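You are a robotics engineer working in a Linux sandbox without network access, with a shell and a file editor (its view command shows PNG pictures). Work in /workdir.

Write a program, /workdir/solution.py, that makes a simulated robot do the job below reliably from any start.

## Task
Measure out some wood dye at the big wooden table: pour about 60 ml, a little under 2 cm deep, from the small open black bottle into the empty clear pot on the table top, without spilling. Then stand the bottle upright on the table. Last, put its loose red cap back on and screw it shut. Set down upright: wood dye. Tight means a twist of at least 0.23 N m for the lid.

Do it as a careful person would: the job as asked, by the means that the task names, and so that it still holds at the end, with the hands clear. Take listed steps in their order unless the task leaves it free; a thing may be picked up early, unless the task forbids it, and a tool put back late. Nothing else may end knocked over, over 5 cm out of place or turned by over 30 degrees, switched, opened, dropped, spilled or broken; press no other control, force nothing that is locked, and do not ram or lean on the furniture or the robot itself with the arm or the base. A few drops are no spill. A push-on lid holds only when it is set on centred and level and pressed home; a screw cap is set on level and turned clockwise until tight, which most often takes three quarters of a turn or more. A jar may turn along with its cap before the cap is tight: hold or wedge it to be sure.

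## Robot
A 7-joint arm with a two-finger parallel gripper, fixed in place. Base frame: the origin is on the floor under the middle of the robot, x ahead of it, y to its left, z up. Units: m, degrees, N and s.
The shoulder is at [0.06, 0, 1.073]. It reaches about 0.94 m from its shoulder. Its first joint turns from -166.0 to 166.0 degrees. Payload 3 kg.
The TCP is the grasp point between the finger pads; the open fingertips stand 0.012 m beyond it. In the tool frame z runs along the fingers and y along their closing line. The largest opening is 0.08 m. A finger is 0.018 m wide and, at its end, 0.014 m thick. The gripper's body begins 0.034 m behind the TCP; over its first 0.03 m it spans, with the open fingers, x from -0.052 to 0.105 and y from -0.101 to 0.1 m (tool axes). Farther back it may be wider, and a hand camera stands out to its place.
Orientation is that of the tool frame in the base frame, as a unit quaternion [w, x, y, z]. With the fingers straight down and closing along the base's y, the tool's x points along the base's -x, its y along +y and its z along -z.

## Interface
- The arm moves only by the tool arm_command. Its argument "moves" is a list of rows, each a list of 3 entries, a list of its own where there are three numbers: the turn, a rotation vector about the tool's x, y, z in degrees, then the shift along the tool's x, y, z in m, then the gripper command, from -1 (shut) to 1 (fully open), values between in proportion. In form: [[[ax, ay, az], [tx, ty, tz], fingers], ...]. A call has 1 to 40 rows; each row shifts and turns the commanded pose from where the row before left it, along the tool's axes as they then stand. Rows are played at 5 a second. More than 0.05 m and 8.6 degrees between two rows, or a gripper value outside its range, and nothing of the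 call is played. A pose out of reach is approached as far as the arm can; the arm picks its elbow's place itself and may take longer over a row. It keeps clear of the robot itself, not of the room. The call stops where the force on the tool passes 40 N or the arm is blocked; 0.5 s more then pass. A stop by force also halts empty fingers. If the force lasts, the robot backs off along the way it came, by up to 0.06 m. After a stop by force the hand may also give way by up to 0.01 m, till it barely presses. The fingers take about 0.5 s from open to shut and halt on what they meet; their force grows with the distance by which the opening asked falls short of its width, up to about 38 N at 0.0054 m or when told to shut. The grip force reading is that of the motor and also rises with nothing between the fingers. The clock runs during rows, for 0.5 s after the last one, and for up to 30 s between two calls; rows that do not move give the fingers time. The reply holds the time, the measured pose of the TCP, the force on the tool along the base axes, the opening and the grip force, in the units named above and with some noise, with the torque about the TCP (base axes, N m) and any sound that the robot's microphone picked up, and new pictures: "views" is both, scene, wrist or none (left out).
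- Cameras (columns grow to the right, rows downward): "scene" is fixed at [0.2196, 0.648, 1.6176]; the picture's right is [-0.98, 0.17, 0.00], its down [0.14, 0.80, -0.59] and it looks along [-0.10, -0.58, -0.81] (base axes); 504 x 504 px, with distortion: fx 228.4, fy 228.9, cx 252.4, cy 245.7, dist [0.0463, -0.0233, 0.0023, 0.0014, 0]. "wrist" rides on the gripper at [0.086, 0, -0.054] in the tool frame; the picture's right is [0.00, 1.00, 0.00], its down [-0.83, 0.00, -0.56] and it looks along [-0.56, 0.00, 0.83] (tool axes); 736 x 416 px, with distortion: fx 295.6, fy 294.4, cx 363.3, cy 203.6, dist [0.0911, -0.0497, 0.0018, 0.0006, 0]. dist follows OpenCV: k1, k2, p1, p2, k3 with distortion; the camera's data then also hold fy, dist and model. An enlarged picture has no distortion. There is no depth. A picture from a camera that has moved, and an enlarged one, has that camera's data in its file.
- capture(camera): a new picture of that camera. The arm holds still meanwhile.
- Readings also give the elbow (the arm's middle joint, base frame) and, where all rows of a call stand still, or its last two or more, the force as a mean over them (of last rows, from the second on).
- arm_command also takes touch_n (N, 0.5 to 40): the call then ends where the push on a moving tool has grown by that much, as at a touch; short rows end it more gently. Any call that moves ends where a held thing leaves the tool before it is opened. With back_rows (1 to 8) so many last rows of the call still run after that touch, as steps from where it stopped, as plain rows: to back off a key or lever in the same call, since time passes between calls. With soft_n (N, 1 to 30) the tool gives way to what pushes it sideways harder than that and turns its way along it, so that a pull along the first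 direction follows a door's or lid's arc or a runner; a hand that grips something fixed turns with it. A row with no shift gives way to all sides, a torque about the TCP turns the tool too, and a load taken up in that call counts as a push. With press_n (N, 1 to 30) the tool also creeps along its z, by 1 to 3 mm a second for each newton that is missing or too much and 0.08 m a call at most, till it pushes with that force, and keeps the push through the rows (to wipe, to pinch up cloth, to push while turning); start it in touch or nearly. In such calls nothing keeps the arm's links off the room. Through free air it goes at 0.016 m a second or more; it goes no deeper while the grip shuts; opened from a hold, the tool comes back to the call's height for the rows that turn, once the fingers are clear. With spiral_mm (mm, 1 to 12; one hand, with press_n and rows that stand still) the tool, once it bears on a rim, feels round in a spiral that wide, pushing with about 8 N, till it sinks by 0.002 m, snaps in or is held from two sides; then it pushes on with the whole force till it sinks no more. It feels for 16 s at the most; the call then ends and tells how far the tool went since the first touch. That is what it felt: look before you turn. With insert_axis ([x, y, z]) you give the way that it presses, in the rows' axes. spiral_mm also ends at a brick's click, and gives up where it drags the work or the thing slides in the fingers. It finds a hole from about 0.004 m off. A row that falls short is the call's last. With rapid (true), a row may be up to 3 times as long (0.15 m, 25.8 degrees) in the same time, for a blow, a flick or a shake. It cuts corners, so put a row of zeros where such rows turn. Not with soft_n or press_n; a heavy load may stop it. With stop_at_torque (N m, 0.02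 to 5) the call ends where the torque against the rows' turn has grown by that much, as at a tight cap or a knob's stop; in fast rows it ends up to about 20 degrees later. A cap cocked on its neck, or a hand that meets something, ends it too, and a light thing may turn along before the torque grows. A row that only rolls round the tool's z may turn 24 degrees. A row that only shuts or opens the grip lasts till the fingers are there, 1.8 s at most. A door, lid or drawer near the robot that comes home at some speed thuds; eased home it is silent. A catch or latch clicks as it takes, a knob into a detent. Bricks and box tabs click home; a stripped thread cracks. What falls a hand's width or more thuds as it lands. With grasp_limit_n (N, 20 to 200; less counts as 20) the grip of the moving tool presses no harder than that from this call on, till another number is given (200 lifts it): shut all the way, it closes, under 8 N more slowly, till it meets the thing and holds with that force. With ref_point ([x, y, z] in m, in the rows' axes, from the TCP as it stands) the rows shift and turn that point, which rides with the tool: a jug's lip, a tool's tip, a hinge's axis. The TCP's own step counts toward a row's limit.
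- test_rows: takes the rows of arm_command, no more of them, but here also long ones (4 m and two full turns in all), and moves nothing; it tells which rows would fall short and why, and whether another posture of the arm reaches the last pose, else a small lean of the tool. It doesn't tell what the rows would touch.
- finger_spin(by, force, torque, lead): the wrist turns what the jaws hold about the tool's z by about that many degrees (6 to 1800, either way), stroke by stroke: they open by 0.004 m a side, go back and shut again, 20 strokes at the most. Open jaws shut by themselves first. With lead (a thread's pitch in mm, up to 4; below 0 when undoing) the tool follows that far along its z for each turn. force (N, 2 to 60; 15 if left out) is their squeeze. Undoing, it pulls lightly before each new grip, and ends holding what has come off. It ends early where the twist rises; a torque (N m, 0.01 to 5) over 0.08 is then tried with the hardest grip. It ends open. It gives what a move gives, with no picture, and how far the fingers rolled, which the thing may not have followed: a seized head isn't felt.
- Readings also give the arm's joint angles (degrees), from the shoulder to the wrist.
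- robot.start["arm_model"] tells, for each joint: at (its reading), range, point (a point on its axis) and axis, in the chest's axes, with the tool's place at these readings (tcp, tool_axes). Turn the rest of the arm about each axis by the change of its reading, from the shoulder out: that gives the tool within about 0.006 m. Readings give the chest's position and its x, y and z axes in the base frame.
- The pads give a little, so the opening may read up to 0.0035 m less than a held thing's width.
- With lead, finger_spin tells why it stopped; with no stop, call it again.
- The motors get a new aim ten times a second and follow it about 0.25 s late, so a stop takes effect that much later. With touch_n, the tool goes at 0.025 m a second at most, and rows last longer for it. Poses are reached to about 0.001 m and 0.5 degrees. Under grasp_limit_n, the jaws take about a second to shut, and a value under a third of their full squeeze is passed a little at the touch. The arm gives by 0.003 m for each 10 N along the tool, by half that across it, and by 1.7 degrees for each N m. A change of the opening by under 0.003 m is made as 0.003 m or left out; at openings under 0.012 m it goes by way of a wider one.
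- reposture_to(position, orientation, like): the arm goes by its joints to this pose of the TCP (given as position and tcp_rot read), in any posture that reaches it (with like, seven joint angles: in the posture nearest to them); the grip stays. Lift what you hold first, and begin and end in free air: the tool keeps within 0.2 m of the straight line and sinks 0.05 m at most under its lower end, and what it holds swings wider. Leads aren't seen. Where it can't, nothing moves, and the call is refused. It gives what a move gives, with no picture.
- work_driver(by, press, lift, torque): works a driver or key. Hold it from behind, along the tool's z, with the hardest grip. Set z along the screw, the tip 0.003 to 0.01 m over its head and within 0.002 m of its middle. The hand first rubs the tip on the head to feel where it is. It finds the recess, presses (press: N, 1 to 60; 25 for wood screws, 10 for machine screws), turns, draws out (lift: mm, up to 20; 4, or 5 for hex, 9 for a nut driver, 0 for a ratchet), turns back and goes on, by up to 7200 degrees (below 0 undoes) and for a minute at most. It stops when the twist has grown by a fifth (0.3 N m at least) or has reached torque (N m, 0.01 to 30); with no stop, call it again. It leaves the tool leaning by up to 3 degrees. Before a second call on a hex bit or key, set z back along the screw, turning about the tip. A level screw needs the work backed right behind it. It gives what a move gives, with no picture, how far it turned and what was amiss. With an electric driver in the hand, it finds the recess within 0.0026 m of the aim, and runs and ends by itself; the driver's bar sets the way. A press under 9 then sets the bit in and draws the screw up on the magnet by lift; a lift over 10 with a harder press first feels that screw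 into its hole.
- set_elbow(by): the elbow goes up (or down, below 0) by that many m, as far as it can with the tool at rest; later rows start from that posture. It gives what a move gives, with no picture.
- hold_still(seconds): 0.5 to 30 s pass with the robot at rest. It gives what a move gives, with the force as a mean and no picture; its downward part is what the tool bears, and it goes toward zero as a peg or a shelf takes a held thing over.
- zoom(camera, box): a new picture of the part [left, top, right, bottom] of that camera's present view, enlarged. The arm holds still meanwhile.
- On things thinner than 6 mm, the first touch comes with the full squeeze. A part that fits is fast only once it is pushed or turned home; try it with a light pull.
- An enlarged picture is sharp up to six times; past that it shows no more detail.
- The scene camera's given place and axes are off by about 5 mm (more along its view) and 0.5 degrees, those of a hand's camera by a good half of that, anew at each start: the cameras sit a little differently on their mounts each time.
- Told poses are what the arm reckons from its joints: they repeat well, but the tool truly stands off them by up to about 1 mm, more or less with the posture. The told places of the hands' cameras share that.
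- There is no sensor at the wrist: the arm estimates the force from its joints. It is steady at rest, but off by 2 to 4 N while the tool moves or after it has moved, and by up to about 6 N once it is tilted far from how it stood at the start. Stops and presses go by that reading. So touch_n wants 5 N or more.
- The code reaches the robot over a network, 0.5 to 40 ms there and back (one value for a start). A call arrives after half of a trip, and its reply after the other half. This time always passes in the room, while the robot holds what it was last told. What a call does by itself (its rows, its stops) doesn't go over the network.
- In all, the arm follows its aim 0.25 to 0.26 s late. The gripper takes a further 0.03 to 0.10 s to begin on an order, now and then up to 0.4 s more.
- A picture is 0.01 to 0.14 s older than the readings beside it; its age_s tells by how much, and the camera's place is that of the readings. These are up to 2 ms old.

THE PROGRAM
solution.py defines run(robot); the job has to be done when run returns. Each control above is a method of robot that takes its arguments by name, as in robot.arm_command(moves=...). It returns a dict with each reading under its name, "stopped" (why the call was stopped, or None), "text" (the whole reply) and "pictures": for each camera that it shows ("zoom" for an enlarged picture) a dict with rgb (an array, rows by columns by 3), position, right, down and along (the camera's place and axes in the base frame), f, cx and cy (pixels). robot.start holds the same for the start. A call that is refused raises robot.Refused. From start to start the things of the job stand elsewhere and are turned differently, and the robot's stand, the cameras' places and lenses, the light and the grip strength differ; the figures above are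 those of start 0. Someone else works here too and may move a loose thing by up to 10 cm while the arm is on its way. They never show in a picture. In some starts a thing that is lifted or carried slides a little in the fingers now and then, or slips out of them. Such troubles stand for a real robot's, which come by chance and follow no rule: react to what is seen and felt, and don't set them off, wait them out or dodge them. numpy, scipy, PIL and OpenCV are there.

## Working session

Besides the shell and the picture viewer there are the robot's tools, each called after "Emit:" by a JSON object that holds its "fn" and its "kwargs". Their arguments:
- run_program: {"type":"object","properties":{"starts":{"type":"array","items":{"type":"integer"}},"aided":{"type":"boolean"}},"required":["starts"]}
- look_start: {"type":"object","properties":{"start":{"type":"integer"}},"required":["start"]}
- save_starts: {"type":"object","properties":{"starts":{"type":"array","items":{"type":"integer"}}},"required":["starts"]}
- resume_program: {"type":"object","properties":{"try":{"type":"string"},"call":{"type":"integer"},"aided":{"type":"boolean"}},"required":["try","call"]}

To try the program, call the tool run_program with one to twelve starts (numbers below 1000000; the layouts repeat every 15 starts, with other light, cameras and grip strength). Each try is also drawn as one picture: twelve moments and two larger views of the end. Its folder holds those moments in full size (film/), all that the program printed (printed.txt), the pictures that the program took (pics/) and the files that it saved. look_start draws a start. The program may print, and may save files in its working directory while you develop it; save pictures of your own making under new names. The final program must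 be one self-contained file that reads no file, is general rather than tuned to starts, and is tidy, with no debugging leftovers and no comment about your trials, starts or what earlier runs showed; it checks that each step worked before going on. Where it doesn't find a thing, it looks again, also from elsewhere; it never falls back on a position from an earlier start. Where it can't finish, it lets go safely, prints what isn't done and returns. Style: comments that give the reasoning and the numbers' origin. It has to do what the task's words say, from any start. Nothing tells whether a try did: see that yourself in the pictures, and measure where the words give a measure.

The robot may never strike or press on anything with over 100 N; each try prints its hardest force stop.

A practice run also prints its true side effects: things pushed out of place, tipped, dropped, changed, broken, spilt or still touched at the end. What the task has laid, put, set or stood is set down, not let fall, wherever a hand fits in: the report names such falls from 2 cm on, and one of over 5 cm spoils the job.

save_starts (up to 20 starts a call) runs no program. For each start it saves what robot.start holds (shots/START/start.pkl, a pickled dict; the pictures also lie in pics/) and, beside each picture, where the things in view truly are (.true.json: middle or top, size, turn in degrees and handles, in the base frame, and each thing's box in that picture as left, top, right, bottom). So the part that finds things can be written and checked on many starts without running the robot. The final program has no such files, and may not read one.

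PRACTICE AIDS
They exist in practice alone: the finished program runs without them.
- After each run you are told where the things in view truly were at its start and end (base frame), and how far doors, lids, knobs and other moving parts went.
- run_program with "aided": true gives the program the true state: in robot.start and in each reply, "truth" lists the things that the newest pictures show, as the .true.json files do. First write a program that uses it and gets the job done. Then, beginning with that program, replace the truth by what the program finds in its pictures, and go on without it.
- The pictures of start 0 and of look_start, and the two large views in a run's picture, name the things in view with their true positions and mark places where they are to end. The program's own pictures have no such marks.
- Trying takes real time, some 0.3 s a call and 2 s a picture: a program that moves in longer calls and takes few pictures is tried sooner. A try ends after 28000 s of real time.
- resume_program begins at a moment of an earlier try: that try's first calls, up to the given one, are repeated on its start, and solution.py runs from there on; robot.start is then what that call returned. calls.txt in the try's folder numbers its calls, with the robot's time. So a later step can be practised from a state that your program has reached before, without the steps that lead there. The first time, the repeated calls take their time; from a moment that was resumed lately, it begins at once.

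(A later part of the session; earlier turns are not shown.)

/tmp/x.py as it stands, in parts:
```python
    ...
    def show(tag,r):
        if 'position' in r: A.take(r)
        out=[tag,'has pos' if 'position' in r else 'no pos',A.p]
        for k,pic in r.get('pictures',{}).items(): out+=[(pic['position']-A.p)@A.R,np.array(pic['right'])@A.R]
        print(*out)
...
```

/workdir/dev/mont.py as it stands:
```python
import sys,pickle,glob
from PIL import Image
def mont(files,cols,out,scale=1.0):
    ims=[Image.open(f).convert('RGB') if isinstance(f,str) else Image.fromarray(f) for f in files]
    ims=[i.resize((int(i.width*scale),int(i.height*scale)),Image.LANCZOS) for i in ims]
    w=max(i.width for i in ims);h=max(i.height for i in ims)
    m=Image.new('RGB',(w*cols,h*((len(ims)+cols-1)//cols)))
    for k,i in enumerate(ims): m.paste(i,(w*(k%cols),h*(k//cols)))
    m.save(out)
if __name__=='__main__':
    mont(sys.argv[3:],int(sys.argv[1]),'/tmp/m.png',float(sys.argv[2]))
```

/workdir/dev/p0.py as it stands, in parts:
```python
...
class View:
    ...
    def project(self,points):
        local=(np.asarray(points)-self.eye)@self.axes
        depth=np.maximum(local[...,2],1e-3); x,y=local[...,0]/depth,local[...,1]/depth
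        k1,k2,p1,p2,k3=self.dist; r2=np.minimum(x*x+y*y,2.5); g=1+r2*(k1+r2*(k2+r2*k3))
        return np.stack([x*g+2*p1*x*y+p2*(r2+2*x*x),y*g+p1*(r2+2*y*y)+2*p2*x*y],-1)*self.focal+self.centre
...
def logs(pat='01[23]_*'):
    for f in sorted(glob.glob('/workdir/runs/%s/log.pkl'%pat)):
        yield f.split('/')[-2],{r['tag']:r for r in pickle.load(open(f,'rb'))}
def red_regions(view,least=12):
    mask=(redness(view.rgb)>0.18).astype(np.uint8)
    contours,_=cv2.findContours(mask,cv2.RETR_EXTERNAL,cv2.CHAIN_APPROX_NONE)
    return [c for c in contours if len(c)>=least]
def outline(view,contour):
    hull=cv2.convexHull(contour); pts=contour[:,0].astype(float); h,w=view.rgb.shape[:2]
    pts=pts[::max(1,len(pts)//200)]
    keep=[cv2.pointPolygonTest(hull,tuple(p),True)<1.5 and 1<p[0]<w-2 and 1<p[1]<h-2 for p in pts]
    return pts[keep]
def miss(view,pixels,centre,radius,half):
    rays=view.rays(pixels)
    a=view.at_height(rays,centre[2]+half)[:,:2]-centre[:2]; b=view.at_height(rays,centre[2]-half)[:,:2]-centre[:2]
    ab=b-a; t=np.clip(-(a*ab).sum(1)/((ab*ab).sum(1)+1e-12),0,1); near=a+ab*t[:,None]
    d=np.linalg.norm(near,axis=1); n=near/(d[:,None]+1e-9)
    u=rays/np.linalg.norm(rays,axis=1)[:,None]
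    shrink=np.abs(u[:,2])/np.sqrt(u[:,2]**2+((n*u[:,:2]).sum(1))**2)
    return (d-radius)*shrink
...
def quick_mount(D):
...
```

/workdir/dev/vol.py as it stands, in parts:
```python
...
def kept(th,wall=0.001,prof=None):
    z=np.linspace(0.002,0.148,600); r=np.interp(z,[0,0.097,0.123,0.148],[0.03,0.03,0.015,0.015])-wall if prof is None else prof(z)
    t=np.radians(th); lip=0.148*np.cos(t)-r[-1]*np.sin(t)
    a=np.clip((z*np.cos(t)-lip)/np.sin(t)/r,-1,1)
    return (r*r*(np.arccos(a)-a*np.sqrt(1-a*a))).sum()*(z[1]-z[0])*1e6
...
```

```bash
cd /workdir; cat > /tmp/c.py <<'E'
import sys; sys.path.insert(0,'/workdir/dev')
from p0 import *
for n,D in logs():
  out=[]
  for mode in 'AB':
    obs=[]
    for tag in ['c0','c1','t1','c2','pre','stood','cap0','cap1','neck0','neck1']:
        if tag not in D: continue
        for k,z in D[tag]['z'].items():
            if k=='pot': continue
            z=dict(z); r=D[tag]
            if mode=='B': z['position']=r['p']+r['R']@[0.0857,0,-0.0535]
            v=View(z); T=r['truth']; c=np.array(T['lid']['centre']) if k=='cap' else np.array(T['wood dye bottle']['centre'])+[0,0,0.057]
            uv=v.project(c); R=red_regions(v,100)
            if not R: continue
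            cc=min(R,key=lambda q:np.linalg.norm(q[:,0].mean(0)-uv)); 
            idx=0 if k=='cap' else 1 if tag in ('c0','c1','t1','c2','pre') else 2
            if tag.startswith('neck'): continue
            obs.append((idx,z,outline(v,cc),c))
    x0=np.r_[np.zeros(7),np.concatenate([next((o[3][:2] for o in obs if o[0]==i),np.zeros(2)) for i in range(3)])]
    def parts(x):
        o=[]
        for i,z,px,c in obs:
            xy=x[7+2*i:9+2*i]
            o.append(miss(View(z,x[:6]),px,np.r_[xy,0.8775+x[6]],0.0179,0.0073) if i==0 else miss(View(z,x[:6]),px,np.r_[xy,1.0009+x[6]],0.018,0.0006))
        return o
    res=lambda x:np.concatenate([np.r_[x[:3]/0.003,x[3:6]/0.006]*0.001]+parts(x))
    f=least_squares(res,x0,loss='soft_l1',f_scale=0.0003,x_scale=0.001)
    out.append('%s cost %.2f med %.3f tab %.1f mount %s'%(mode,f.cost*1e6,np.median(np.abs(f.fun))*1000,f.x[6]*1000,f.x[:3]*1000))
  print(n,*out)
E
python3 /tmp/c.py
```

```text
012_start1 A cost 37.16 med 0.116 tab -1.1 mount [ 0.15 -2.38  4.09] B cost 28.48 med 0.115 tab 0.0 mount [-0.49 -2.89  3.37]
012_start12 A cost 36.56 med 0.128 tab -0.8 mount [ 2.7  -1.04  0.01] B cost 32.92 med 0.117 tab 0.2 mount [ 2.17 -1.39 -0.61]
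013_start2 A cost 44.22 med 0.135 tab -1.2 mount [ 1.76 -0.54  5.91] B cost 76.01 med 0.183 tab -0.5 mount [ 1.89 -0.37  5.35]
013_start27 A cost 33.94 med 0.115 tab -0.4 mount [0.81 0.62 3.  ] B cost 25.94 med 0.101 tab 0.2 mount [0.98 0.45 2.09]
013_start3 A cost 11.07 med 0.087 tab -0.3 mount [-1.43  0.44 -1.33] B cost 19.13 med 0.096 tab 0.3 mount [-1.68  0.64 -2.29]
013_start4 A cost 43.54 med 0.142 tab -0.6 mount [ 2.18 -0.17  1.08] B cost 75.47 med 0.190 tab 0.2 mount [ 2.24 -0.1   0.29]
013_start5 A cost 119.14 med 0.236 tab -0.8 mount [-1.12  1.37  0.81] B cost 98.15 med 0.203 tab 0.1 mount [-0.88  1.8  -0.27]
013_start6 A cost 43.44 med 0.114 tab -1.9 mount [-1.95  1.11  2.12] B cost 80.61 med 0.209 tab -1.0 mount [-1.95  0.63  1.35]
```

```bash
mkdir -p /workdir/dev/parts; cd /workdir/dev/parts; cat > 1_head.py <<'E'
"""Pour 60 ml of wood dye into the clear pot, stand the bottle on the table, screw its cap on.

Everything is found with the wrist camera.  The bottle is known by the red collar on its neck,
the cap by being a red disc, the pot by the circles of its floor and rim.  The red discs also
serve to calibrate the camera's mount and the table's height, and pairs of overhead pictures give
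a height map against which the hand's paths are checked.

Units: m, degrees, N, ml.  A pose is (place of the TCP, tool axes as the columns of a matrix).
"""
from collections import namedtuple
from itertools import combinations

import cv2
import numpy as np
from scipy import ndimage
from scipy.optimize import brentq, least_squares
from scipy.spatial.transform import Rotation

# ------------------------------------------------------------------------------------ the things

# A red part as a short upright cylinder: its radius, half its thickness, the height of its middle
# over the table, and whether it shows as a ring.  All sizes of things are measured from pictures.
Disc = namedtuple("Disc", "radius half height hollow")
COLLAR = Disc(0.0180, 0.0006, 0.1309, True)
CAP = Disc(0.0179, 0.0073, 0.0075, False)
CAP_ON_BOTTLE = Disc(0.0180, 0.0105, 0.1408, False)     # cap and collar merge into one red shape

BOTTLE_RADIUS, NECK_RADIUS, BOTTLE_HEIGHT = 0.030, 0.015, 0.148
SHOULDER = (0.097, 0.123)           # heights between which the body narrows to the neck
CAP_HEIGHT = 0.016
POT_HEIGHT, POT_FLOOR = 0.084, 0.003                    # heights of the rim and the inner floor
POT_FLOOR_RADIUS, POT_RIM_RADII = 0.0327, (0.037, 0.040)

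WANTED_ML, TOLERANCE_ML = 60, 5     # 60 ml stand 17.4 mm deep in this pot

# ------------------------------------------------------------------------------------- the robot

SHOULDER_XY = np.array([0.06, 0.0])
UP = np.array([0.0, 0.0, 1.0])
FINGERTIP = 0.012                   # beyond the TCP
OVERHEAD_PITCH = 56                 # the camera leans by 34 degrees: so it looks straight down

# Gripper commands; -1 to 1 is an opening of 0 to 0.08.
OPEN, SHUT = 1.0, -1.0
ROUND_CAP = 0.4                     # 0.056: 10 mm of play on each side of the cap
ON_CAP = -0.7                       # 0.012: both fingertips stand on the cap's top

BOTTLE_GRIP = 0.080                 # on the straight body, and with the wrist clear of the table
CAP_GRIP = FINGERTIP + 0.003        # fingertips 3 mm over the table, and later over the collar


def hand_boxes(opening):
    """The hand as boxes (low corner, high corner) in the tool frame."""
    half = opening / 2
    return [((-0.012, -half - 0.016, -0.012), (0.012, half + 0.016, FINGERTIP)),    # fingers
            ((-0.012, -half - 0.040, -0.034), (0.012, half + 0.040, -0.012)),       # their roots
            ((-0.032, -0.102, -0.110), (0.032, 0.102, -0.034)),                     # body
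            ((-0.052, -0.024, -0.110), (0.105, 0.024, -0.034)),                     # camera stem
            ((-0.060, -0.060, -0.300), (0.060, 0.060, -0.110))]                     # wrist


EMPTY_HAND = hand_boxes(0.080)
HAND_AT_CAP = hand_boxes(0.056)
HAND_WITH_BOTTLE = hand_boxes(0.060) + [
    ((-BOTTLE_GRIP, -0.028, -0.028), (SHOULDER[0] - BOTTLE_GRIP, 0.028, 0.028)),
    ((0.0, -0.018, -0.018), (BOTTLE_HEIGHT - BOTTLE_GRIP, 0.018, 0.018))]


class Setback(Exception):
    """A step did not work, or the room is not as it was last seen."""


def require(condition, trouble):
    if not condition:
        raise Setback(trouble)


# -------------------------------------------------------------------------------------- geometry

def heading(way):
    return np.array([np.cos(np.radians(way)), np.sin(np.radians(way)), 0.0])


def bearing(point):
    """The direction in which the shoulder sees a point."""
    x, y = point[:2] - SHOULDER_XY
    return np.degrees(np.arctan2(y, x))


def reach(point):
    return np.linalg.norm(point[:2] - SHOULDER_XY)


def apart(a, b):
    """Distance as seen from above."""
    return np.linalg.norm(np.asarray(a)[..., :2] - np.asarray(b)[..., :2], axis=-1)


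def at_height(point, z):
    return np.array([point[0], point[1], z])


def tool_axes(way, pitch):
    """Fingers pointing along `way`, `pitch` below level, closing level, the camera above them."""
    cos, sin = np.cos(np.radians(pitch)), np.sin(np.radians(pitch))
    x, z = heading(way) * sin + UP * cos, heading(way) * cos - UP * sin
    return np.column_stack([x, np.cross(z, x), z])


def fingers_down(point, roll):
    """Tool axes over `point` for which the wrist's last joint stands at about `roll`."""
    return tool_axes(bearing(point) + 180 - roll, 90)


def turned(vector):
    return cv2.Rodrigues(np.asarray(vector, float))[0]


def turn_between(a, b):
    """The rotation vector, in the axes a, that takes a to b."""
    return Rotation.from_matrix(a.T @ b).as_rotvec()


def plan_grid(middle, half, cell, along=(1.0, 0.0)):
    """Points of a level grid; the columns run along `along`."""
    x = np.append(along[:2], 0) / np.hypot(*along[:2])
    i, j = np.meshgrid(np.arange(-half[0], half[0], cell), np.arange(-half[1], half[1], cell))
    return middle + i[..., None] * x + j[..., None] * np.cross(UP, x)


def circle(radius, z, ways=np.arange(0, 360, 5)):
    angles = np.radians(ways)
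    return np.stack(np.broadcast_arrays(radius * np.cos(angles), radius * np.sin(angles), z), -1)


def upright_cylinder(foot, radius, height):
    return np.concatenate([foot + circle(radius, z, np.arange(0, 360, 15))
                           for z in np.arange(height, 0, -0.015)])


def kept_ml(tilt):
    """What stays in the bottle at this tilt: the part of its inside that lies below the lip."""
    z, step = np.linspace(0.002, BOTTLE_HEIGHT, 600, retstep=True)
    radius = np.interp(z, SHOULDER, (BOTTLE_RADIUS, NECK_RADIUS)) - 0.001       # less the wall
    # Each slice is cut by the liquid's surface in a chord, this many radii off its middle.
    chord = np.clip((radius[-1] - (BOTTLE_HEIGHT - z) / np.tan(np.radians(tilt))) / radius, -1, 1)
    return np.sum(radius ** 2 * (np.arccos(chord) - chord * np.sqrt(1 - chord ** 2))) * step * 1e6


def pot_radius(depth):
    return np.interp(depth, (0, POT_HEIGHT - POT_FLOOR), (POT_FLOOR_RADIUS, POT_RIM_RADII[0]))


def pot_ml(depth):
    low, high = pot_radius(0), pot_radius(depth)
    return np.pi * depth * (low ** 2 + low * high + high ** 2) / 3 * 1e6


E
cat > 2_arm.py <<'E'
# --------------------------------------------------------------------------------------- the arm

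class Arm:
    """Turns poses into rows, and keeps the latest readings."""

    def __init__(self, robot):
        self.robot = robot
        self.grip = OPEN
        self.read(robot.start)
        self.aim = self.place, self.axes        # rows count from the commanded pose

    def read(self, reply):
        w, x, y, z = reply["tcp_rot"]
        self.place = np.array(reply["position"])
        self.axes = Rotation.from_quat([x, y, z, w]).as_matrix()
        self.push = reply["contact_force"][2]
        self.twist = reply["moment"][2]
        self.gap = reply["finger_gap"]
        self.roll = reply["joint angles"][6]
        self.stopped = reply["stopped"]

    def wait(self, seconds=0.5):
        self.read(self.robot.hold_still(seconds=seconds))

    def play(self, rows, **options):
        for first in range(0, len(rows), 40):
            self.read(self.robot.arm_command(moves=rows[first:first + 40], **options))
            if self.stopped:
                self.aim = self.place, self.axes
                require("left the tool" not in self.stopped, "what the hand held slipped out")
                return

    def fingers(self, grip):
        self.grip = grip
        self.play([[[0, 0, 0], [0, 0, 0], grip]])

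    def holds(self, radius):
        """The pads give, so the opening reads up to 3.5 mm less than the thing's width."""
        return self.grip == SHUT and -0.005 < self.gap - 2 * radius < 0.002

    def rows_through(self, poses, step, turn):
        rows = []
        place, axes = self.aim
        for next_place, next_axes in poses:
            shift, rotation = next_place - place, turn_between(axes, next_axes)
            count = 1 + int(max(np.linalg.norm(shift) / step,
                                np.degrees(np.linalg.norm(rotation)) / turn))
            for _ in range(count):
                rows.append([np.degrees(rotation / count).tolist(),
                             (shift @ axes / count).tolist(), self.grip])
                axes = axes @ turned(rotation / count)
            place = next_place
        return rows

    def move(self, *poses, step=0.03, turn=7.0):
        """Go through the poses in straight lines, by at most `step` and `turn` in a row."""
        self.play(self.rows_through(poses, step, turn))
        require(not self.stopped, f"the arm was stopped ({self.stopped})")
        place, axes = poses[-1]
        off, askew = self.place - place, turn_between(axes, self.axes)
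        if np.linalg.norm(off) > 0.006 or np.linalg.norm(askew) > np.radians(3):
            self.aim = self.place, self.axes
            raise Setback("the arm fell short of a pose")
        # Leaning a little to the reading keeps the reckoned aim from drifting off the real one.
        self.aim = place + 0.3 * off, axes @ turned(0.3 * askew)

    def ease_down(self, place, axes):
        """Go straight down in short stages, each taking up the sideways error of the one before."""
        for z in np.linspace(self.place[2], place[2], 4)[1:]:
            self.aim = at_height(self.place, self.aim[0][2]), self.aim[1]
            self.move((at_height(place, z), axes), step=0.004)

    def touch_down(self, lowest):
        """Sink till something bears, and tell whether it did.  6 N is just over the reading's error."""
        place, axes = self.aim
        end = at_height(place, lowest), axes
        self.play(self.rows_through([end], 0.001, 1.0), touch_n=6)
        if not self.stopped:
            self.aim = end
        return bool(self.stopped)

    def rise(self, z, step=0.03):
        if z > self.aim[0][2]:
            self.move((at_height(self.aim[0], z), self.aim[1]), step=step)

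    def screw(self, angle, sink, rows, **options):
        """Turn clockwise about the fingers and advance along them."""
        self.play([[[0, 0, angle / rows], [0, 0, sink / rows], self.grip]] * rows, **options)

    def swing(self, place, axes, like):
        """Change to the posture nearest to the joint angles `like`, in free air."""
        x, y, z, w = Rotation.from_matrix(axes).as_quat().tolist()
        self.read(self.robot.reposture_to(position=place.tolist(), orientation=[w, x, y, z],
                                          like=[float(angle) for angle in like]))
        self.aim = self.place, self.axes
        require(not self.stopped, f"the arm was stopped ({self.stopped})")
        self.move((place, axes))

    # The postures keep every joint well inside its range for the moves that follow them.

    def swing_down(self, place, roll):
        self.swing(place, fingers_down(place, roll), [bearing(place), 0, 0, 105, 0, 75, roll])

    def swing_overhead(self, place, axes):
        self.swing(place, axes, [bearing(place), -15, 0, 125, -15, 35, -165])

    def swing_level(self, place, axes):
        self.swing(place, axes, [bearing(place) - 25, -10, 30, 135, -120, 55, -40])


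E
cat > 3_pictures.py <<'E'
# -------------------------------------------------------------------------------------- pictures

class View:
    """A wrist picture.  `mount` is the camera's shift and turn off its told seat, in its own axes;
    all views share that array, so each gains from every later calibration."""

    def __init__(self, picture, told_place, told_axes, mount):
        self.rgb = picture["rgb"]
        self.size = np.array(self.rgb.shape[1::-1])
        self.focal = np.array([picture["f"], picture.get("fy", picture["f"])])
        self.centre = np.array([picture["cx"], picture["cy"]])
        self.dist = np.array(picture.get("dist", np.zeros(5)), float)
        self.told_place, self.told_axes, self.mount = told_place, told_axes, mount

    @property
    def place(self):
        return self.told_place + self.told_axes @ self.mount[:3]

    @property
    def axes(self):
        return self.told_axes @ turned(self.mount[3:])

    def project(self, points):
        local = (points - self.place) @ self.axes
        x, y = (local[..., i] / np.maximum(local[..., 2], 1e-3) for i in (0, 1))
        k1, k2, p1, p2, k3 = self.dist
        r2 = np.minimum(x * x + y * y, 2.5)     # beyond the corners the polynomial folds back
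        gain = 1 + r2 * (k1 + r2 * (k2 + r2 * k3))
        bent = [x * gain + 2 * p1 * x * y + p2 * (r2 + 2 * x * x),
                y * gain + 2 * p2 * x * y + p1 * (r2 + 2 * y * y)]
        return (np.stack(bent, -1) * self.focal + self.centre).astype(np.float32)

    def own_rays(self, pixels):
        """Rays through the pixels in the camera's axes."""
        flat = (np.reshape(pixels, (-1, 1, 2)) - self.centre) / self.focal
        flat = cv2.undistortPoints(flat, np.eye(3), self.dist)[:, 0]
        return np.column_stack([flat, np.ones(len(flat))])

    def shows(self, points):
        """Which points fall in the picture, above its lowest 30 % where the fingers are."""
        pixels = self.project(points)
        return np.all((pixels > 2) & (pixels < self.size * (1, 0.7) - 3), axis=-1)

    def sample(self, image, points):
        return cv2.remap(image, self.project(points), None, cv2.INTER_LINEAR,
                         borderMode=cv2.BORDER_REPLICATE)

    def light(self):
        """Log brightness: differences in it don't depend on the exposure."""
        return np.log(self.rgb.mean(2, dtype=np.float32) + 20)


def slopes(image):
    return np.dstack([cv2.Sobel(image, -1, 1, 0), cv2.Sobel(image, -1, 0, 1)]) / 8


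# ------------------------------------------------------------------------------------- red discs

def red_regions(rgb, least):
    """Contours of at least `least` points.  Wood and rust are red too, but have more green than
    blue, which counts against them."""
    red, green, blue = cv2.split(cv2.GaussianBlur(rgb.astype(np.float32), (0, 0), 0.7))
    excess = red - np.maximum(green, blue) - 1.5 * np.maximum(green - blue, 0)
    mask = (excess > 0.18 * (red + 25)).astype(np.uint8)
    contours, _ = cv2.findContours(mask, cv2.RETR_EXTERNAL, cv2.CHAIN_APPROX_NONE)
    return [contour for contour in contours if len(contour) >= least], mask


def misses(disc, origin, rays):
    """How far rays pass outside the outline of a disc that lies level about (0, 0, 0)."""
    top, bottom = (origin[:2] + rays[:, :2] * ((z - origin[2]) / rays[:, 2:])
                   for z in (disc.half, -disc.half))
    run = bottom - top
    share = np.clip(-np.sum(top * run, 1) / (np.sum(run * run, 1) + 1e-12), 0, 1)
    nearest = top + run * share[:, None]
    radius = np.linalg.norm(nearest, axis=1) + 1e-9
    # A level distance is foreshortened for a slanting ray.
    outward = np.sum(nearest * rays[:, :2], 1) / radius
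    return (radius - disc.radius) * np.abs(rays[:, 2]) / np.hypot(rays[:, 2], outward)


class Outline:
    """The outer edge of a red region.  Only points on its convex hull count, since the neck or a
    finger may hide a part."""

    def __init__(self, view, contour, mask):
        hull = cv2.convexHull(contour)
        pixels = contour[::max(1, len(contour) // 200), 0].astype(float)
        outer = [cv2.pointPolygonTest(hull, tuple(pixel), True) < 1.5 for pixel in pixels]
        framed = np.all((pixels > 1) & (pixels < view.size - 2), axis=1)
        self.view = view
        self.own_rays = view.own_rays(pixels)[outer & framed]
        self.solid = mask[cv2.fillConvexPoly(np.zeros_like(mask), hull, 1) > 0].mean()

    def rays(self):
        return self.own_rays @ self.view.axes.T

    def misses(self, disc, centre):
        return misses(disc, self.view.place - centre, self.rays())

    def rough_centre(self, disc):
        """Where the disc would be if the outline's widest span were its diameter."""
        rays = self.rays()
        rays /= np.linalg.norm(rays, axis=1, keepdims=True)
        spans = np.linalg.norm(rays[:, None] - rays, axis=2)
        a, b = np.unravel_index(spans.argmax(), spans.shape)
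        diagonal = 2 * np.hypot(disc.radius, disc.half / 2)
        return self.view.place + (rays[a] + rays[b]) / 2 * diagonal / spans[a, b]

    def fit(self, disc, z=None):
        """The disc's centre, at the height z if that is known; None if this is no such disc."""
        if len(self.own_rays) < 40 or (self.solid < 0.7) != disc.hollow:
            return None
        rough, origin = self.rough_centre(disc), self.view.place
        if z is None:
            first, centre = rough, np.array
        elif 0.8 < (z - origin[2]) / (rough[2] - origin[2]) < 1.25:
            first = (origin + (rough - origin) * (z - origin[2]) / (rough[2] - origin[2]))[:2]
            centre = lambda xy: at_height(xy, z)
        else:
            return None
        best = least_squares(lambda x: self.misses(disc, centre(x)), first,
                             loss="soft_l1", f_scale=0.0002, x_scale=0.001)
        return centre(best.x) if np.mean(np.abs(best.fun) < 0.0006) > 0.6 else None


def outlines(view):
    contours, mask = red_regions(view.rgb, 100)
    return [Outline(view, contour, mask) for contour in contours]


class Mark:
    """A red disc at one place, with all the outlines seen of it there."""

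    def __init__(self, disc, centre):
        self.disc, self.centre = disc, centre
        self.outlines = []

    @property
    def foot(self):
        return self.centre - self.disc.height * UP


# --------------------------------------------------------------------------------- the clear pot

def ring_filter(radius, cell):
    """Weights that average over a ring, and the ring's outward directions."""
    size = int(radius / cell) + 3
    y, x = np.mgrid[-size:size + 1, -size:size + 1].astype(np.float32)
    distance = np.hypot(x, y) + 1e-6
    weights = np.exp(-0.5 * ((distance - radius / cell) / 0.6) ** 2)
    return weights / weights.sum(), x / distance, y / distance


def pot_votes(view, grid, cell):
    """For each point of the table, how much it looks like the pot's foot: the floor is a disc
    lighter than the wood, the rim a thin light line.  Only the edges' directions count, so faint
    ones weigh as much as strong ones; each of the two gives at most 1."""
    def plan(height):
        return cv2.GaussianBlur(view.sample(view.light(), grid + height * UP), (0, 0), 0.8)

    def over_ring(image, weights):
        return cv2.filter2D(image, -1, weights)

    slope = slopes(plan(POT_FLOOR))
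    slope /= np.linalg.norm(slope, axis=2, keepdims=True) + 0.008
    ring, x, y = ring_filter(POT_FLOOR_RADIUS, cell)
    floor = -over_ring(slope[..., 0], ring * x) - over_ring(slope[..., 1], ring * y)

    image = plan(POT_HEIGHT)
    xx, yy, xy = (cv2.Sobel(image, -1, *order) / 4 for order in ((2, 0), (0, 2), (1, 1)))
    strength = np.sqrt(xx * xx + yy * yy + 2 * xy * xy) + 0.008
    ring, x, y = ring_filter(np.mean(POT_RIM_RADII), cell)
    rim = -(over_ring(xx / strength, ring * x * x) + over_ring(yy / strength, ring * y * y)
            + over_ring(xy / strength, 2 * ring * x * y))
    return floor + rim


def find_pot(views, middle):
    """The pot's foot within 0.6 of `middle`, or None.  Floor and rim line up in several views only
    for a thing of the pot's height: it scores about 1.4, other round things up to 0.7."""
    cell = 0.002
    grid = plan_grid(middle, (0.6, 0.6), cell)
    votes = count = 0
    for view in views:
        seen = view.shows(grid) & view.shows(grid + POT_HEIGHT * UP)
        votes, count = votes + seen * pot_votes(view, grid, cell), count + seen
    score = votes / np.maximum(count, 2)
    best = np.unravel_index(score.argmax(), score.shape)
    return grid[best] if score[best] > 0.95 else None


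class Edges:
    """The edges of an enlarged picture, each with about the same weight however faint it is."""

    def __init__(self, view, blur):
        slope = slopes(cv2.GaussianBlur(view.light(), (0, 0), blur))
        self.view = view
        self.field = slope / (np.linalg.norm(slope, axis=2, keepdims=True) + 0.004)

    def inward(self, arcs):
        """For each arc (a row of points): 1 if it gets lighter inward all along, -1 if darker."""
        along = np.gradient(self.view.project(arcs), axis=1)
        along /= np.linalg.norm(along, axis=2, keepdims=True) + 1e-6
        slope = self.view.sample(self.field, arcs)
        return np.mean(slope[..., 0] * along[..., 1] - slope[..., 1] * along[..., 0], axis=1)


def fit_pot(view, foot, rim_weight=1.0):
    """The pot's foot within 8 mm of `foot`, and how well the pot's circles fit there (-1 to 1)."""
    edges = Edges(view, 1.5)
    feet = plan_grid(foot, (0.008, 0.008), 0.0003).reshape(-1, 1, 3)
    floor = edges.inward(feet + circle(POT_FLOOR_RADIUS, POT_FLOOR))
    inner, outer = (edges.inward(feet + circle(radius, POT_HEIGHT)) for radius in POT_RIM_RADII)
    score = (floor + rim_weight * (outer - inner)) / (1 + 2 * rim_weight)
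    return feet[score.argmax(), 0], score.max()


def liquid_depth(view, foot):
    """The depth at which the liquid meets the pot's wall, or None if no such line shows.

    The liquid is as clear as the pot, but its meniscus is a band with a set run of light and dark
    edges on the far wall and on the near one.  That run is matched at every depth: it scores over
    1.5 on a meniscus and under 0.8 elsewhere."""
    edges = Edges(view, 1.2)
    depths = np.arange(-0.004, 0.045, 0.0002)
    towards = np.degrees(np.arctan2(*(view.place - foot)[1::-1]))
    near, far = (edges.inward(foot + circle(pot_radius(depths)[:, None], POT_FLOOR + depths[:, None],
                                            way + np.linspace(-60, 60, 58)))
                 for way in (towards, towards + 180))

    def at(profile, offset):
        return np.interp(depths + offset, depths, profile)

    score = (at(far, -0.0016) - far - 0.5 * at(far, -0.0033)
             + 0.7 * (at(near, 0.0013) - at(near, -0.0002)))
    score[depths < 0.002] = 0       # lower down, the floor's own edge is in the way
    return depths[score.argmax()] if score.max() > 1.1 else None


def ripple(view, foot):
    """How uneven the pot's floor looks from above; it about doubles once liquid lies on it."""
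    grid = plan_grid(foot + POT_FLOOR * UP, (0.03, 0.03), 0.0003)
    light = view.sample(view.light(), grid)
    # Leave out the floor's edge, and the black bottle, which hides a part of it.
    floor = (apart(grid, foot) < 0.028) & (light > np.percentile(light, 90) - 0.4)
    floor = ndimage.minimum_filter(floor, 11)
    require(floor.any(), "the pot's floor is hidden")
    slope = np.linalg.norm(slopes(cv2.GaussianBlur(light, (0, 0), 1.3)), axis=2)
    return np.percentile(slope[floor], 70)


# ---------------------------------------------------------------------------------- the height map

def stereo_points(a, b, table):
    """Points and their colours from two overhead views at one height.  Both are laid flat on the
    table's plane with their rows along the baseline, so what stands higher shifts along the rows."""
    cell = 0.0015
    baseline = apart(a.place, b.place)
    grid = plan_grid(at_height((a.place + b.place) / 2, table), (0.5, 0.4), cell, b.place - a.place)
    # Shifts from -0.8 to 1.6 baselines reach from the room's floor to 0.25 over the table.
    least = -int(0.8 * baseline / cell)
    span = 16 * int(np.ceil(2.4 * baseline / cell / 16))
    plans = [view.sample(view.rgb, grid) for view in (a, b)]
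    matcher = cv2.StereoSGBM_create(least, span, 5, P1=600, P2=3600, disp12MaxDiff=1,
                                    uniquenessRatio=10, speckleWindowSize=60, speckleRange=2,
                                    mode=cv2.STEREO_SGBM_MODE_HH4)
    padded = [np.pad(plan, ((0, 0), (span, span), (0, 0))) for plan in plans]
    shift = matcher.compute(*padded)[:, span:-span] / 16
    partner = np.clip(np.arange(shift.shape[1]) - np.rint(shift).astype(int), 0, shift.shape[1] - 1)
    good = (shift >= least) & a.shows(grid) & np.take_along_axis(b.shows(grid), partner, 1)
    scale = baseline / (baseline + shift[good] * cell)
    return a.place + (grid[good] - a.place) * scale[:, None], plans[0][good]


class HeightMap:
    """What stands on the table, and where its wood is bare."""
    CELL = 0.005
    FLAT = 0.012        # lower things are lost in the map's noise, and pass under the hand

    def __init__(self, views, middle):
        self.grid = plan_grid(middle, (0.5, 0.5), self.CELL)
        shape = self.grid.shape[:2]
        layers, colour = [], np.zeros(shape + (3,))
        for a, b in combinations(views, 2):
            if not 0.05 < apart(a.place, b.place) < 0.17:
                continue
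            points, colours = stereo_points(a, b, middle[2])
            cells = np.rint((points - self.grid[0, 0])[:, 1::-1] / self.CELL).astype(int)
            inside = np.all((cells >= 0) & (cells < shape), axis=1)
            cells, colours, heights = cells[inside], colours[inside], points[inside, 2] - middle[2]
            require(np.mean(np.abs(heights) < 0.02) > 0.05, "no table shows under the bottle")
            heights -= np.median(heights[np.abs(heights) < 0.02])       # each pair's own bias
            layers.append(np.full(shape, -np.inf))
            np.maximum.at(layers[-1], tuple(cells.T), heights)
            level = np.abs(heights) < self.FLAT
            np.add.at(colour, tuple(cells[level].T), colours[level])
        # A false match seldom comes twice: a cell is as high as two pairs of views agree.
        self.height = np.sort(layers, axis=0)[-2]

        level = ndimage.binary_opening(np.abs(self.height) < self.FLAT, np.ones((3, 3)))
        labels, _ = ndimage.label(level)
        require(level.any(), "no table shows under the bottle")
        wood = labels == np.bincount(labels[level]).argmax()
        # The top is convex, which fills in the parts of it that things hide.
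        hull = cv2.convexHull(np.argwhere(wood)[:, ::-1].astype(np.int32))
        self.top = cv2.fillConvexPoly(np.zeros(shape, np.uint8), hull, 1) > 0
        # A flat rag or sheet differs from the wood in hue alone.
        hue = colour / (colour.sum(2, keepdims=True) + 1e-9)
        self.covered = level & (np.linalg.norm(hue - np.median(hue[wood], axis=0), axis=2) > 0.06)

    def erase(self, foot, radius):
        """Forget a thing that is going to be moved."""
        under = apart(self.grid, foot) < radius
        self.height[under], self.covered[under] = 0, False

    def obstacles(self):
        """Points up the sides and over the tops of whatever stands on the table."""
        return np.concatenate([(self.grid + (self.height.clip(0)[..., None] - drop) * UP)
                               [self.height - drop > self.FLAT] for drop in np.arange(0, 0.3, 0.02)])

    def free_spots(self, radius, also_taken):
        """Points 1 cm apart with so much bare wood all round them."""
        taken = ndimage.binary_opening((self.height > self.FLAT) | self.covered, np.ones((2, 2)))
        for foot, size in also_taken:
            taken |= apart(self.grid, foot) < size
        room = ndimage.distance_transform_edt(self.top & ~taken) * self.CELL
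        return self.grid[::2, ::2][room[::2, ::2] > radius]


def clearance(points, boxes, poses):
    """The least distance between the points and the boxes of the hand at these poses, up to 0.05."""
    least = 0.05
    for place, axes in poses:
        local = (points - place) @ axes
        local = local[np.all(np.abs(local[:, :2]) < 0.16, axis=1)]
        for low, high in boxes:
            outside = np.maximum(np.maximum(np.subtract(low, local), local - high), 0)
            least = np.linalg.norm(outside, axis=1).min(initial=least)
    return least


def roomiest(options, room, enough=0.025):
    """The first option with enough room, or else the one with the most; and its room."""
    best, most = None, -1.0
    for option in options:
        gap = room(option)
        if gap > most:
            best, most = option, gap
        if gap >= enough:
            break
    return best, most


E
cat > 4_eye.py <<'E'
# ------------------------------------------------------------------------------- the wrist camera

class Eye:
    """Takes the pictures, and keeps the marks by which mount and table are calibrated."""

    def __init__(self, arm):
        self.arm = arm
        self.lens = arm.robot.start["pictures"]["wrist"]
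        # The camera's told seat in the tool frame.  Its place is reckoned from the TCP's reading,
        # since that is what the hand is steered by.
        self.seat = (self.lens["position"] - arm.place) @ arm.axes
        self.facing = arm.axes.T @ self.told_axes(self.lens)
        self.mount = np.zeros(6)
        self.table = None
        self.marks = []

    @staticmethod
    def told_axes(picture):
        return np.column_stack([picture["right"], picture["down"], picture["along"]])

    def view(self, picture, axes=None):
        axes = self.told_axes(picture) if axes is None else axes
        return View(picture, self.arm.place + self.arm.axes @ self.seat, axes, self.mount)

    def pose_for(self, target, axes, distance):
        """The pose that has `target` in the middle of the picture."""
        return target - axes @ (self.seat + distance * self.facing[:, 2]), axes

    def capture(self):
        self.arm.wait()     # the hand creeps by some 0.5 mm after a move
        return self.view(self.arm.robot.capture(camera="wrist")["pictures"]["wrist"])

    def enlarge(self, pixel, half):
        size = self.lens["rgb"].shape[1::-1]
        box = np.clip([pixel - half, pixel + half], 0, size).astype(int)
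        reply = self.arm.robot.zoom(camera="wrist", box=box.ravel().tolist())
        return self.view(reply["pictures"]["zoom"])

    def zoom(self, point, half):
        """An enlarged picture of what lies within `half` of the point."""
        self.arm.wait()
        whole = self.view(self.lens, self.arm.axes @ self.facing)
        pixel = whole.project(point)
        require(np.all((pixel > 0) & (pixel < whole.size)), "a thing is out of the camera's view")
        return self.enlarge(pixel, half * whole.focal / ((point - whole.place) @ whole.axes[:, 2]))

    def find(self, disc, whole):
        """Search the present view for a disc, enlarging each red patch that might be it."""
        z = None if self.table is None else self.table + disc.height
        contours, _ = red_regions(whole.rgb, 16)
        for contour in sorted(contours, key=len, reverse=True)[:12]:
            pixel, size = cv2.minEnclosingCircle(contour)
            ray = whole.own_rays(pixel)[0] @ whole.axes.T
            depth = disc.radius * whole.focal[0] / size
            if ray[2] > -0.2 or depth < 0.08:
                continue
            if z is not None and not 0.6 < depth * ray[2] / (z - whole.place[2]) < 2:
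                continue
            for outline in outlines(self.enlarge(np.array(pixel), max(2 * size, 25))):
                centre = outline.fit(disc, z)
                if centre is not None:
                    mark = Mark(disc, centre)
                    self.note(mark, outline)
                    return mark
        return None

    def locate(self, disc, near, within):
        """The outline and centre of a disc that is expected about `near`."""
        for outline in outlines(self.zoom(near, 0.025 + within)):
            centre = outline.fit(disc, near[2])
            if centre is not None and apart(centre, near) < within:
                return outline, centre
        raise Setback("the cap is not where it was" if disc is CAP else
                      "the bottle is not where it was")

    def follow(self, mark, within=0.005):
        """Check that a mark is still there, and return its centre by this look alone."""
        outline, centre = self.locate(mark.disc, mark.centre, within)
        self.note(mark, outline)
        return centre

    def note(self, mark, outline):
        """Add an outline; then fit mount, table and marks to all the outlines seen so far."""
        if self.table is None:
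            self.table = mark.foot[2]
        if not mark.outlines:
            self.marks.append(mark)
        mark.outlines.append(outline)

        def residuals(x):
            self.mount[:], self.table = x[:6], x[6]
            # The mount is told to about 3 mm and 0.35 degrees; that weighs like a miss of 1 mm.
            parts = [x[:3] / 3, x[3:6] / 6]
            for each, xy in zip(self.marks, x[7:].reshape(-1, 2)):
                each.centre = at_height(xy, self.table + each.disc.height)
                parts += [seen.misses(each.disc, each.centre) for seen in each.outlines]
            return np.concatenate(parts)

        first = np.concatenate([self.mount, [self.table]] + [each.centre[:2] for each in self.marks])
        residuals(least_squares(residuals, first, loss="soft_l1", f_scale=0.0003,
                                x_scale=0.001, max_nfev=30).x)

    def held_collar(self, expected):
        """The held bottle's collar in the tool frame, and the bottle's lean about the jaws'
        closing line; None if the collar doesn't show."""
        view = self.zoom(self.arm.place + self.arm.axes @ expected, 0.03)
        origin = (view.place - self.arm.place) @ self.arm.axes
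        for outline in outlines(view):
            rays = outline.rays() @ self.arm.axes

            def residuals(x):
                level = turned([0, x[3], 0]) @ tool_axes(0, 0).T
                return misses(COLLAR, (origin - x[:3]) @ level, rays @ level)

            if len(rays) >= 40:
                best = least_squares(residuals, np.append(expected, 0), loss="soft_l1",
                                     f_scale=0.0001, x_scale=[0.001, 0.001, 0.001, 0.02])
                fits = np.mean(np.abs(best.fun) < 0.0003) > 0.6
                if fits and np.linalg.norm(best.x[:3] - expected) < 0.03:
                    return best.x[:3], np.degrees(best.x[3])
        return None


E
cd /workdir; cat > /tmp/c.py <<'E'
import sys; sys.path.insert(0,'/workdir/dev')
exec(''.join(open('/workdir/dev/parts/%s.py'%n).read() for n in ['1_head','2_arm','3_pictures','4_eye']))
import p0,time,vol
print([(t,round(kept_ml(t),1),round(vol.kept(t),1)) for t in (60,70,80,90,95,100)], pot_ml(0.0174))
np.set_printoptions(precision=1,suppress=True,linewidth=200)
M=p0.pickle.load(open('/tmp/mounts.pkl','rb')) if __import__('os').path.exists('/tmp/mounts.pkl') else None
for n,D in p0.logs():
    m=p0.quick_mount(D)
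    V=lambda pic:View(pic,np.array(pic['position']),Eye.told_axes(pic),m)
    T=D['t0']['truth']; P=at_height(T['odds pot']['centre'],0.87); B=at_height(T['wood dye bottle']['centre'],0.87)
    t=time.time(); views=[V(D['t%d'%i]['pic']) for i in range(4)]
    f=find_pot(views,B); t1=time.time()-t
    H=HeightMap(views,(B+P)/2); t2=time.time()-t
    print(n,'pot',None if f is None else (f-P)*1000,'%.1f %.1f'%(t1,t2),len(H.obstacles()))
    out=[]
    for tag in [k for k in D if k.startswith('lev') or k=='p74' or k=='t3']:
        v=V(list(D[tag]['z'].values())[0]); a,s=fit_pot(v,P); out.append('%s %s %.2f (off %.2f)'%(tag,(a-P)[:2]*1000,s,max(fit_pot(v,P+d)[1] for d in ([0.02,0,0],[0,0.02,0],[-0.02,0,0],[0,-0.02,0]))))
    print('   ',*out)
    if 'lev0' in D and 'lev82' in D:
        foot,s=fit_pot(V(D['lev0']['z']['pot']),P,0)
        print('    depth',[liquid_depth(V(D[k]['z']['pot']),foot) for k in D if k.startswith('lev')],'ripple',np.array([ripple(V(D[k]['z']['floor']),P)*1000 for k in D if k[0]=='p' and k[1].isdigit()]))
E
python3 /tmp/c.py
```

```text
[(60, np.float64(279.4), np.float64(279.4)), (70, np.float64(243.4), np.float64(243.4)), (80, np.float64(156.6), np.float64(156.6)), (90, np.float64(56.8), np.float64(56.8)), (95, np.float64(18.4), np.float64(18.4)), (100, np.float64(2.8), np.float64(2.8))] 60.11803116844183
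012_start1 pot [3. 1. 0.] 0.9 3.0 6017
    t3 [1.6 0.7] 0.84 (off 0.15) lev0 [1.  1.9] 0.61 (off 0.15) p74 [ 1.6 -0.2] 0.42 (off 0.12) lev74 [0.1 2.2] 0.65 (off 0.15) lev78 [1.  2.2] 0.62 (off 0.16) lev82 [1.6 2.8] 0.49 (off 0.18) lev86 [1.9 2.8] 0.49 (off 0.19) lev90 [2.2 2.8] 0.46 (off 0.15)
    depth [None, None, None, np.float64(0.009000000000000006), np.float64(0.02000000000000001), np.float64(0.030200000000000015)] ripple [ 4.7  3.2  2.4  2.4  2.4  3.1 11.4 14.9  7.  15.4  7.6  8.2]
012_start12 pot [0. 0. 0.] 0.9 3.2 6798
    t3 [-0.8 -0.5] 0.87 (off 0.12) lev0 [-2.3 -0.5] 0.41 (off 0.15) p74 [ 0.1 -0.8] 0.19 (off 0.11) lev74 [-2.3 -0.5] 0.43 (off 0.15) lev78 [-1.7 -0.5] 0.45 (off 0.14) lev82 [-2.  -0.5] 0.44 (off 0.14) lev86 [-2.3  0.1] 0.37 (off 0.15) lev90 [-2.6 -0.2] 0.40 (off 0.14)
    depth [None, None, None, None, np.float64(0.005800000000000005), np.float64(0.017000000000000008)] ripple [ 1.6  1.2  1.2  1.3  1.6  2.3  2.9  3.6  8.6 14.5 12.9 15.9]
013_start2 pot [2. 0. 0.] 0.8 2.7 6842
    t3 [ 2.2 -1.1] 0.91 (off 0.13) lev0 [1.  0.4] 0.61 (off 0.16) p74 [ 2.2 -1.1] 0.41 (off 0.12) lev82 [1.3 0.4] 0.60 (off 0.17) lev88 [0.7 1. ] 0.44 (off 0.16)
    depth [None, None, np.float64(0.014000000000000009)] ripple [ 1.1  1.3  1.4  1.5  1.6  8.9 12.7 16.4]
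013_start27 pot [2. 0. 0.] 0.8 2.9 7175
    t3 [1.  0.1] 0.92 (off 0.11) lev0 [1.  0.4] 0.62 (off 0.19) p74 [ 0.1 -0.5] 0.42 (off 0.13) lev82 [0.7 0.7] 0.63 (off 0.17) lev88 [1.3 0.1] 0.48 (off 0.16)
    depth [None, None, np.float64(0.015400000000000007)] ripple [ 1.3  1.6  2.   2.8  4.3 13.2 13.3 15.3]
013_start3 pot [2. 0. 0.] 0.8 2.6 6675
    t3 [1.3 0.1] 0.91 (off 0.12)
013_start4 pot [1. 0. 0.] 0.9 2.7 5737
    t3 [ 0.7 -0.2] 0.85 (off 0.12) lev0 [-0.8 -0.5] 0.56 (off 0.12) p74 [ 1.  -0.5] 0.40 (off 0.12) lev82 [-0.2 -0.2] 0.46 (off 0.26) lev88 [-0.5  0.1] 0.43 (off 0.15)
    depth [None, np.float64(0.008800000000000006), np.float64(0.025400000000000013)] ripple [ 1.8  1.9  2.  11.7 13.2 16.3 12.2 14.1]
013_start5 pot [2. 2. 0.] 0.8 2.5 5952
    t3 [1.6 1.9] 0.91 (off 0.10) lev0 [-0.2  1. ] 0.52 (off 0.15) p74 [ 0.4 -0.5] 0.39 (off 0.12) lev82 [-0.8  1. ] 0.54 (off 0.14) lev88 [-0.2  1. ] 0.42 (off 0.16)
    depth [None, None, np.float64(0.01800000000000001)] ripple [ 2.3  2.3  2.2  2.4  3.9 12.8 16.2 19. ]
013_start6 pot [1. 1. 0.] 0.8 2.7 6164
    t3 [0.4 1.3] 0.85 (off 0.12) lev0 [0.1 1.3] 0.51 (off 0.18) p74 [ 0.4 -1.1] 0.45 (off 0.12) lev82 [0.4 1.6] 0.48 (off 0.19) lev88 [-0.8  1. ] 0.40 (off 0.21)
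    depth [None, None, np.float64(0.013800000000000007)] ripple [ 2.   2.3  2.5  2.7  2.7 12.  16.1 19.4]
```

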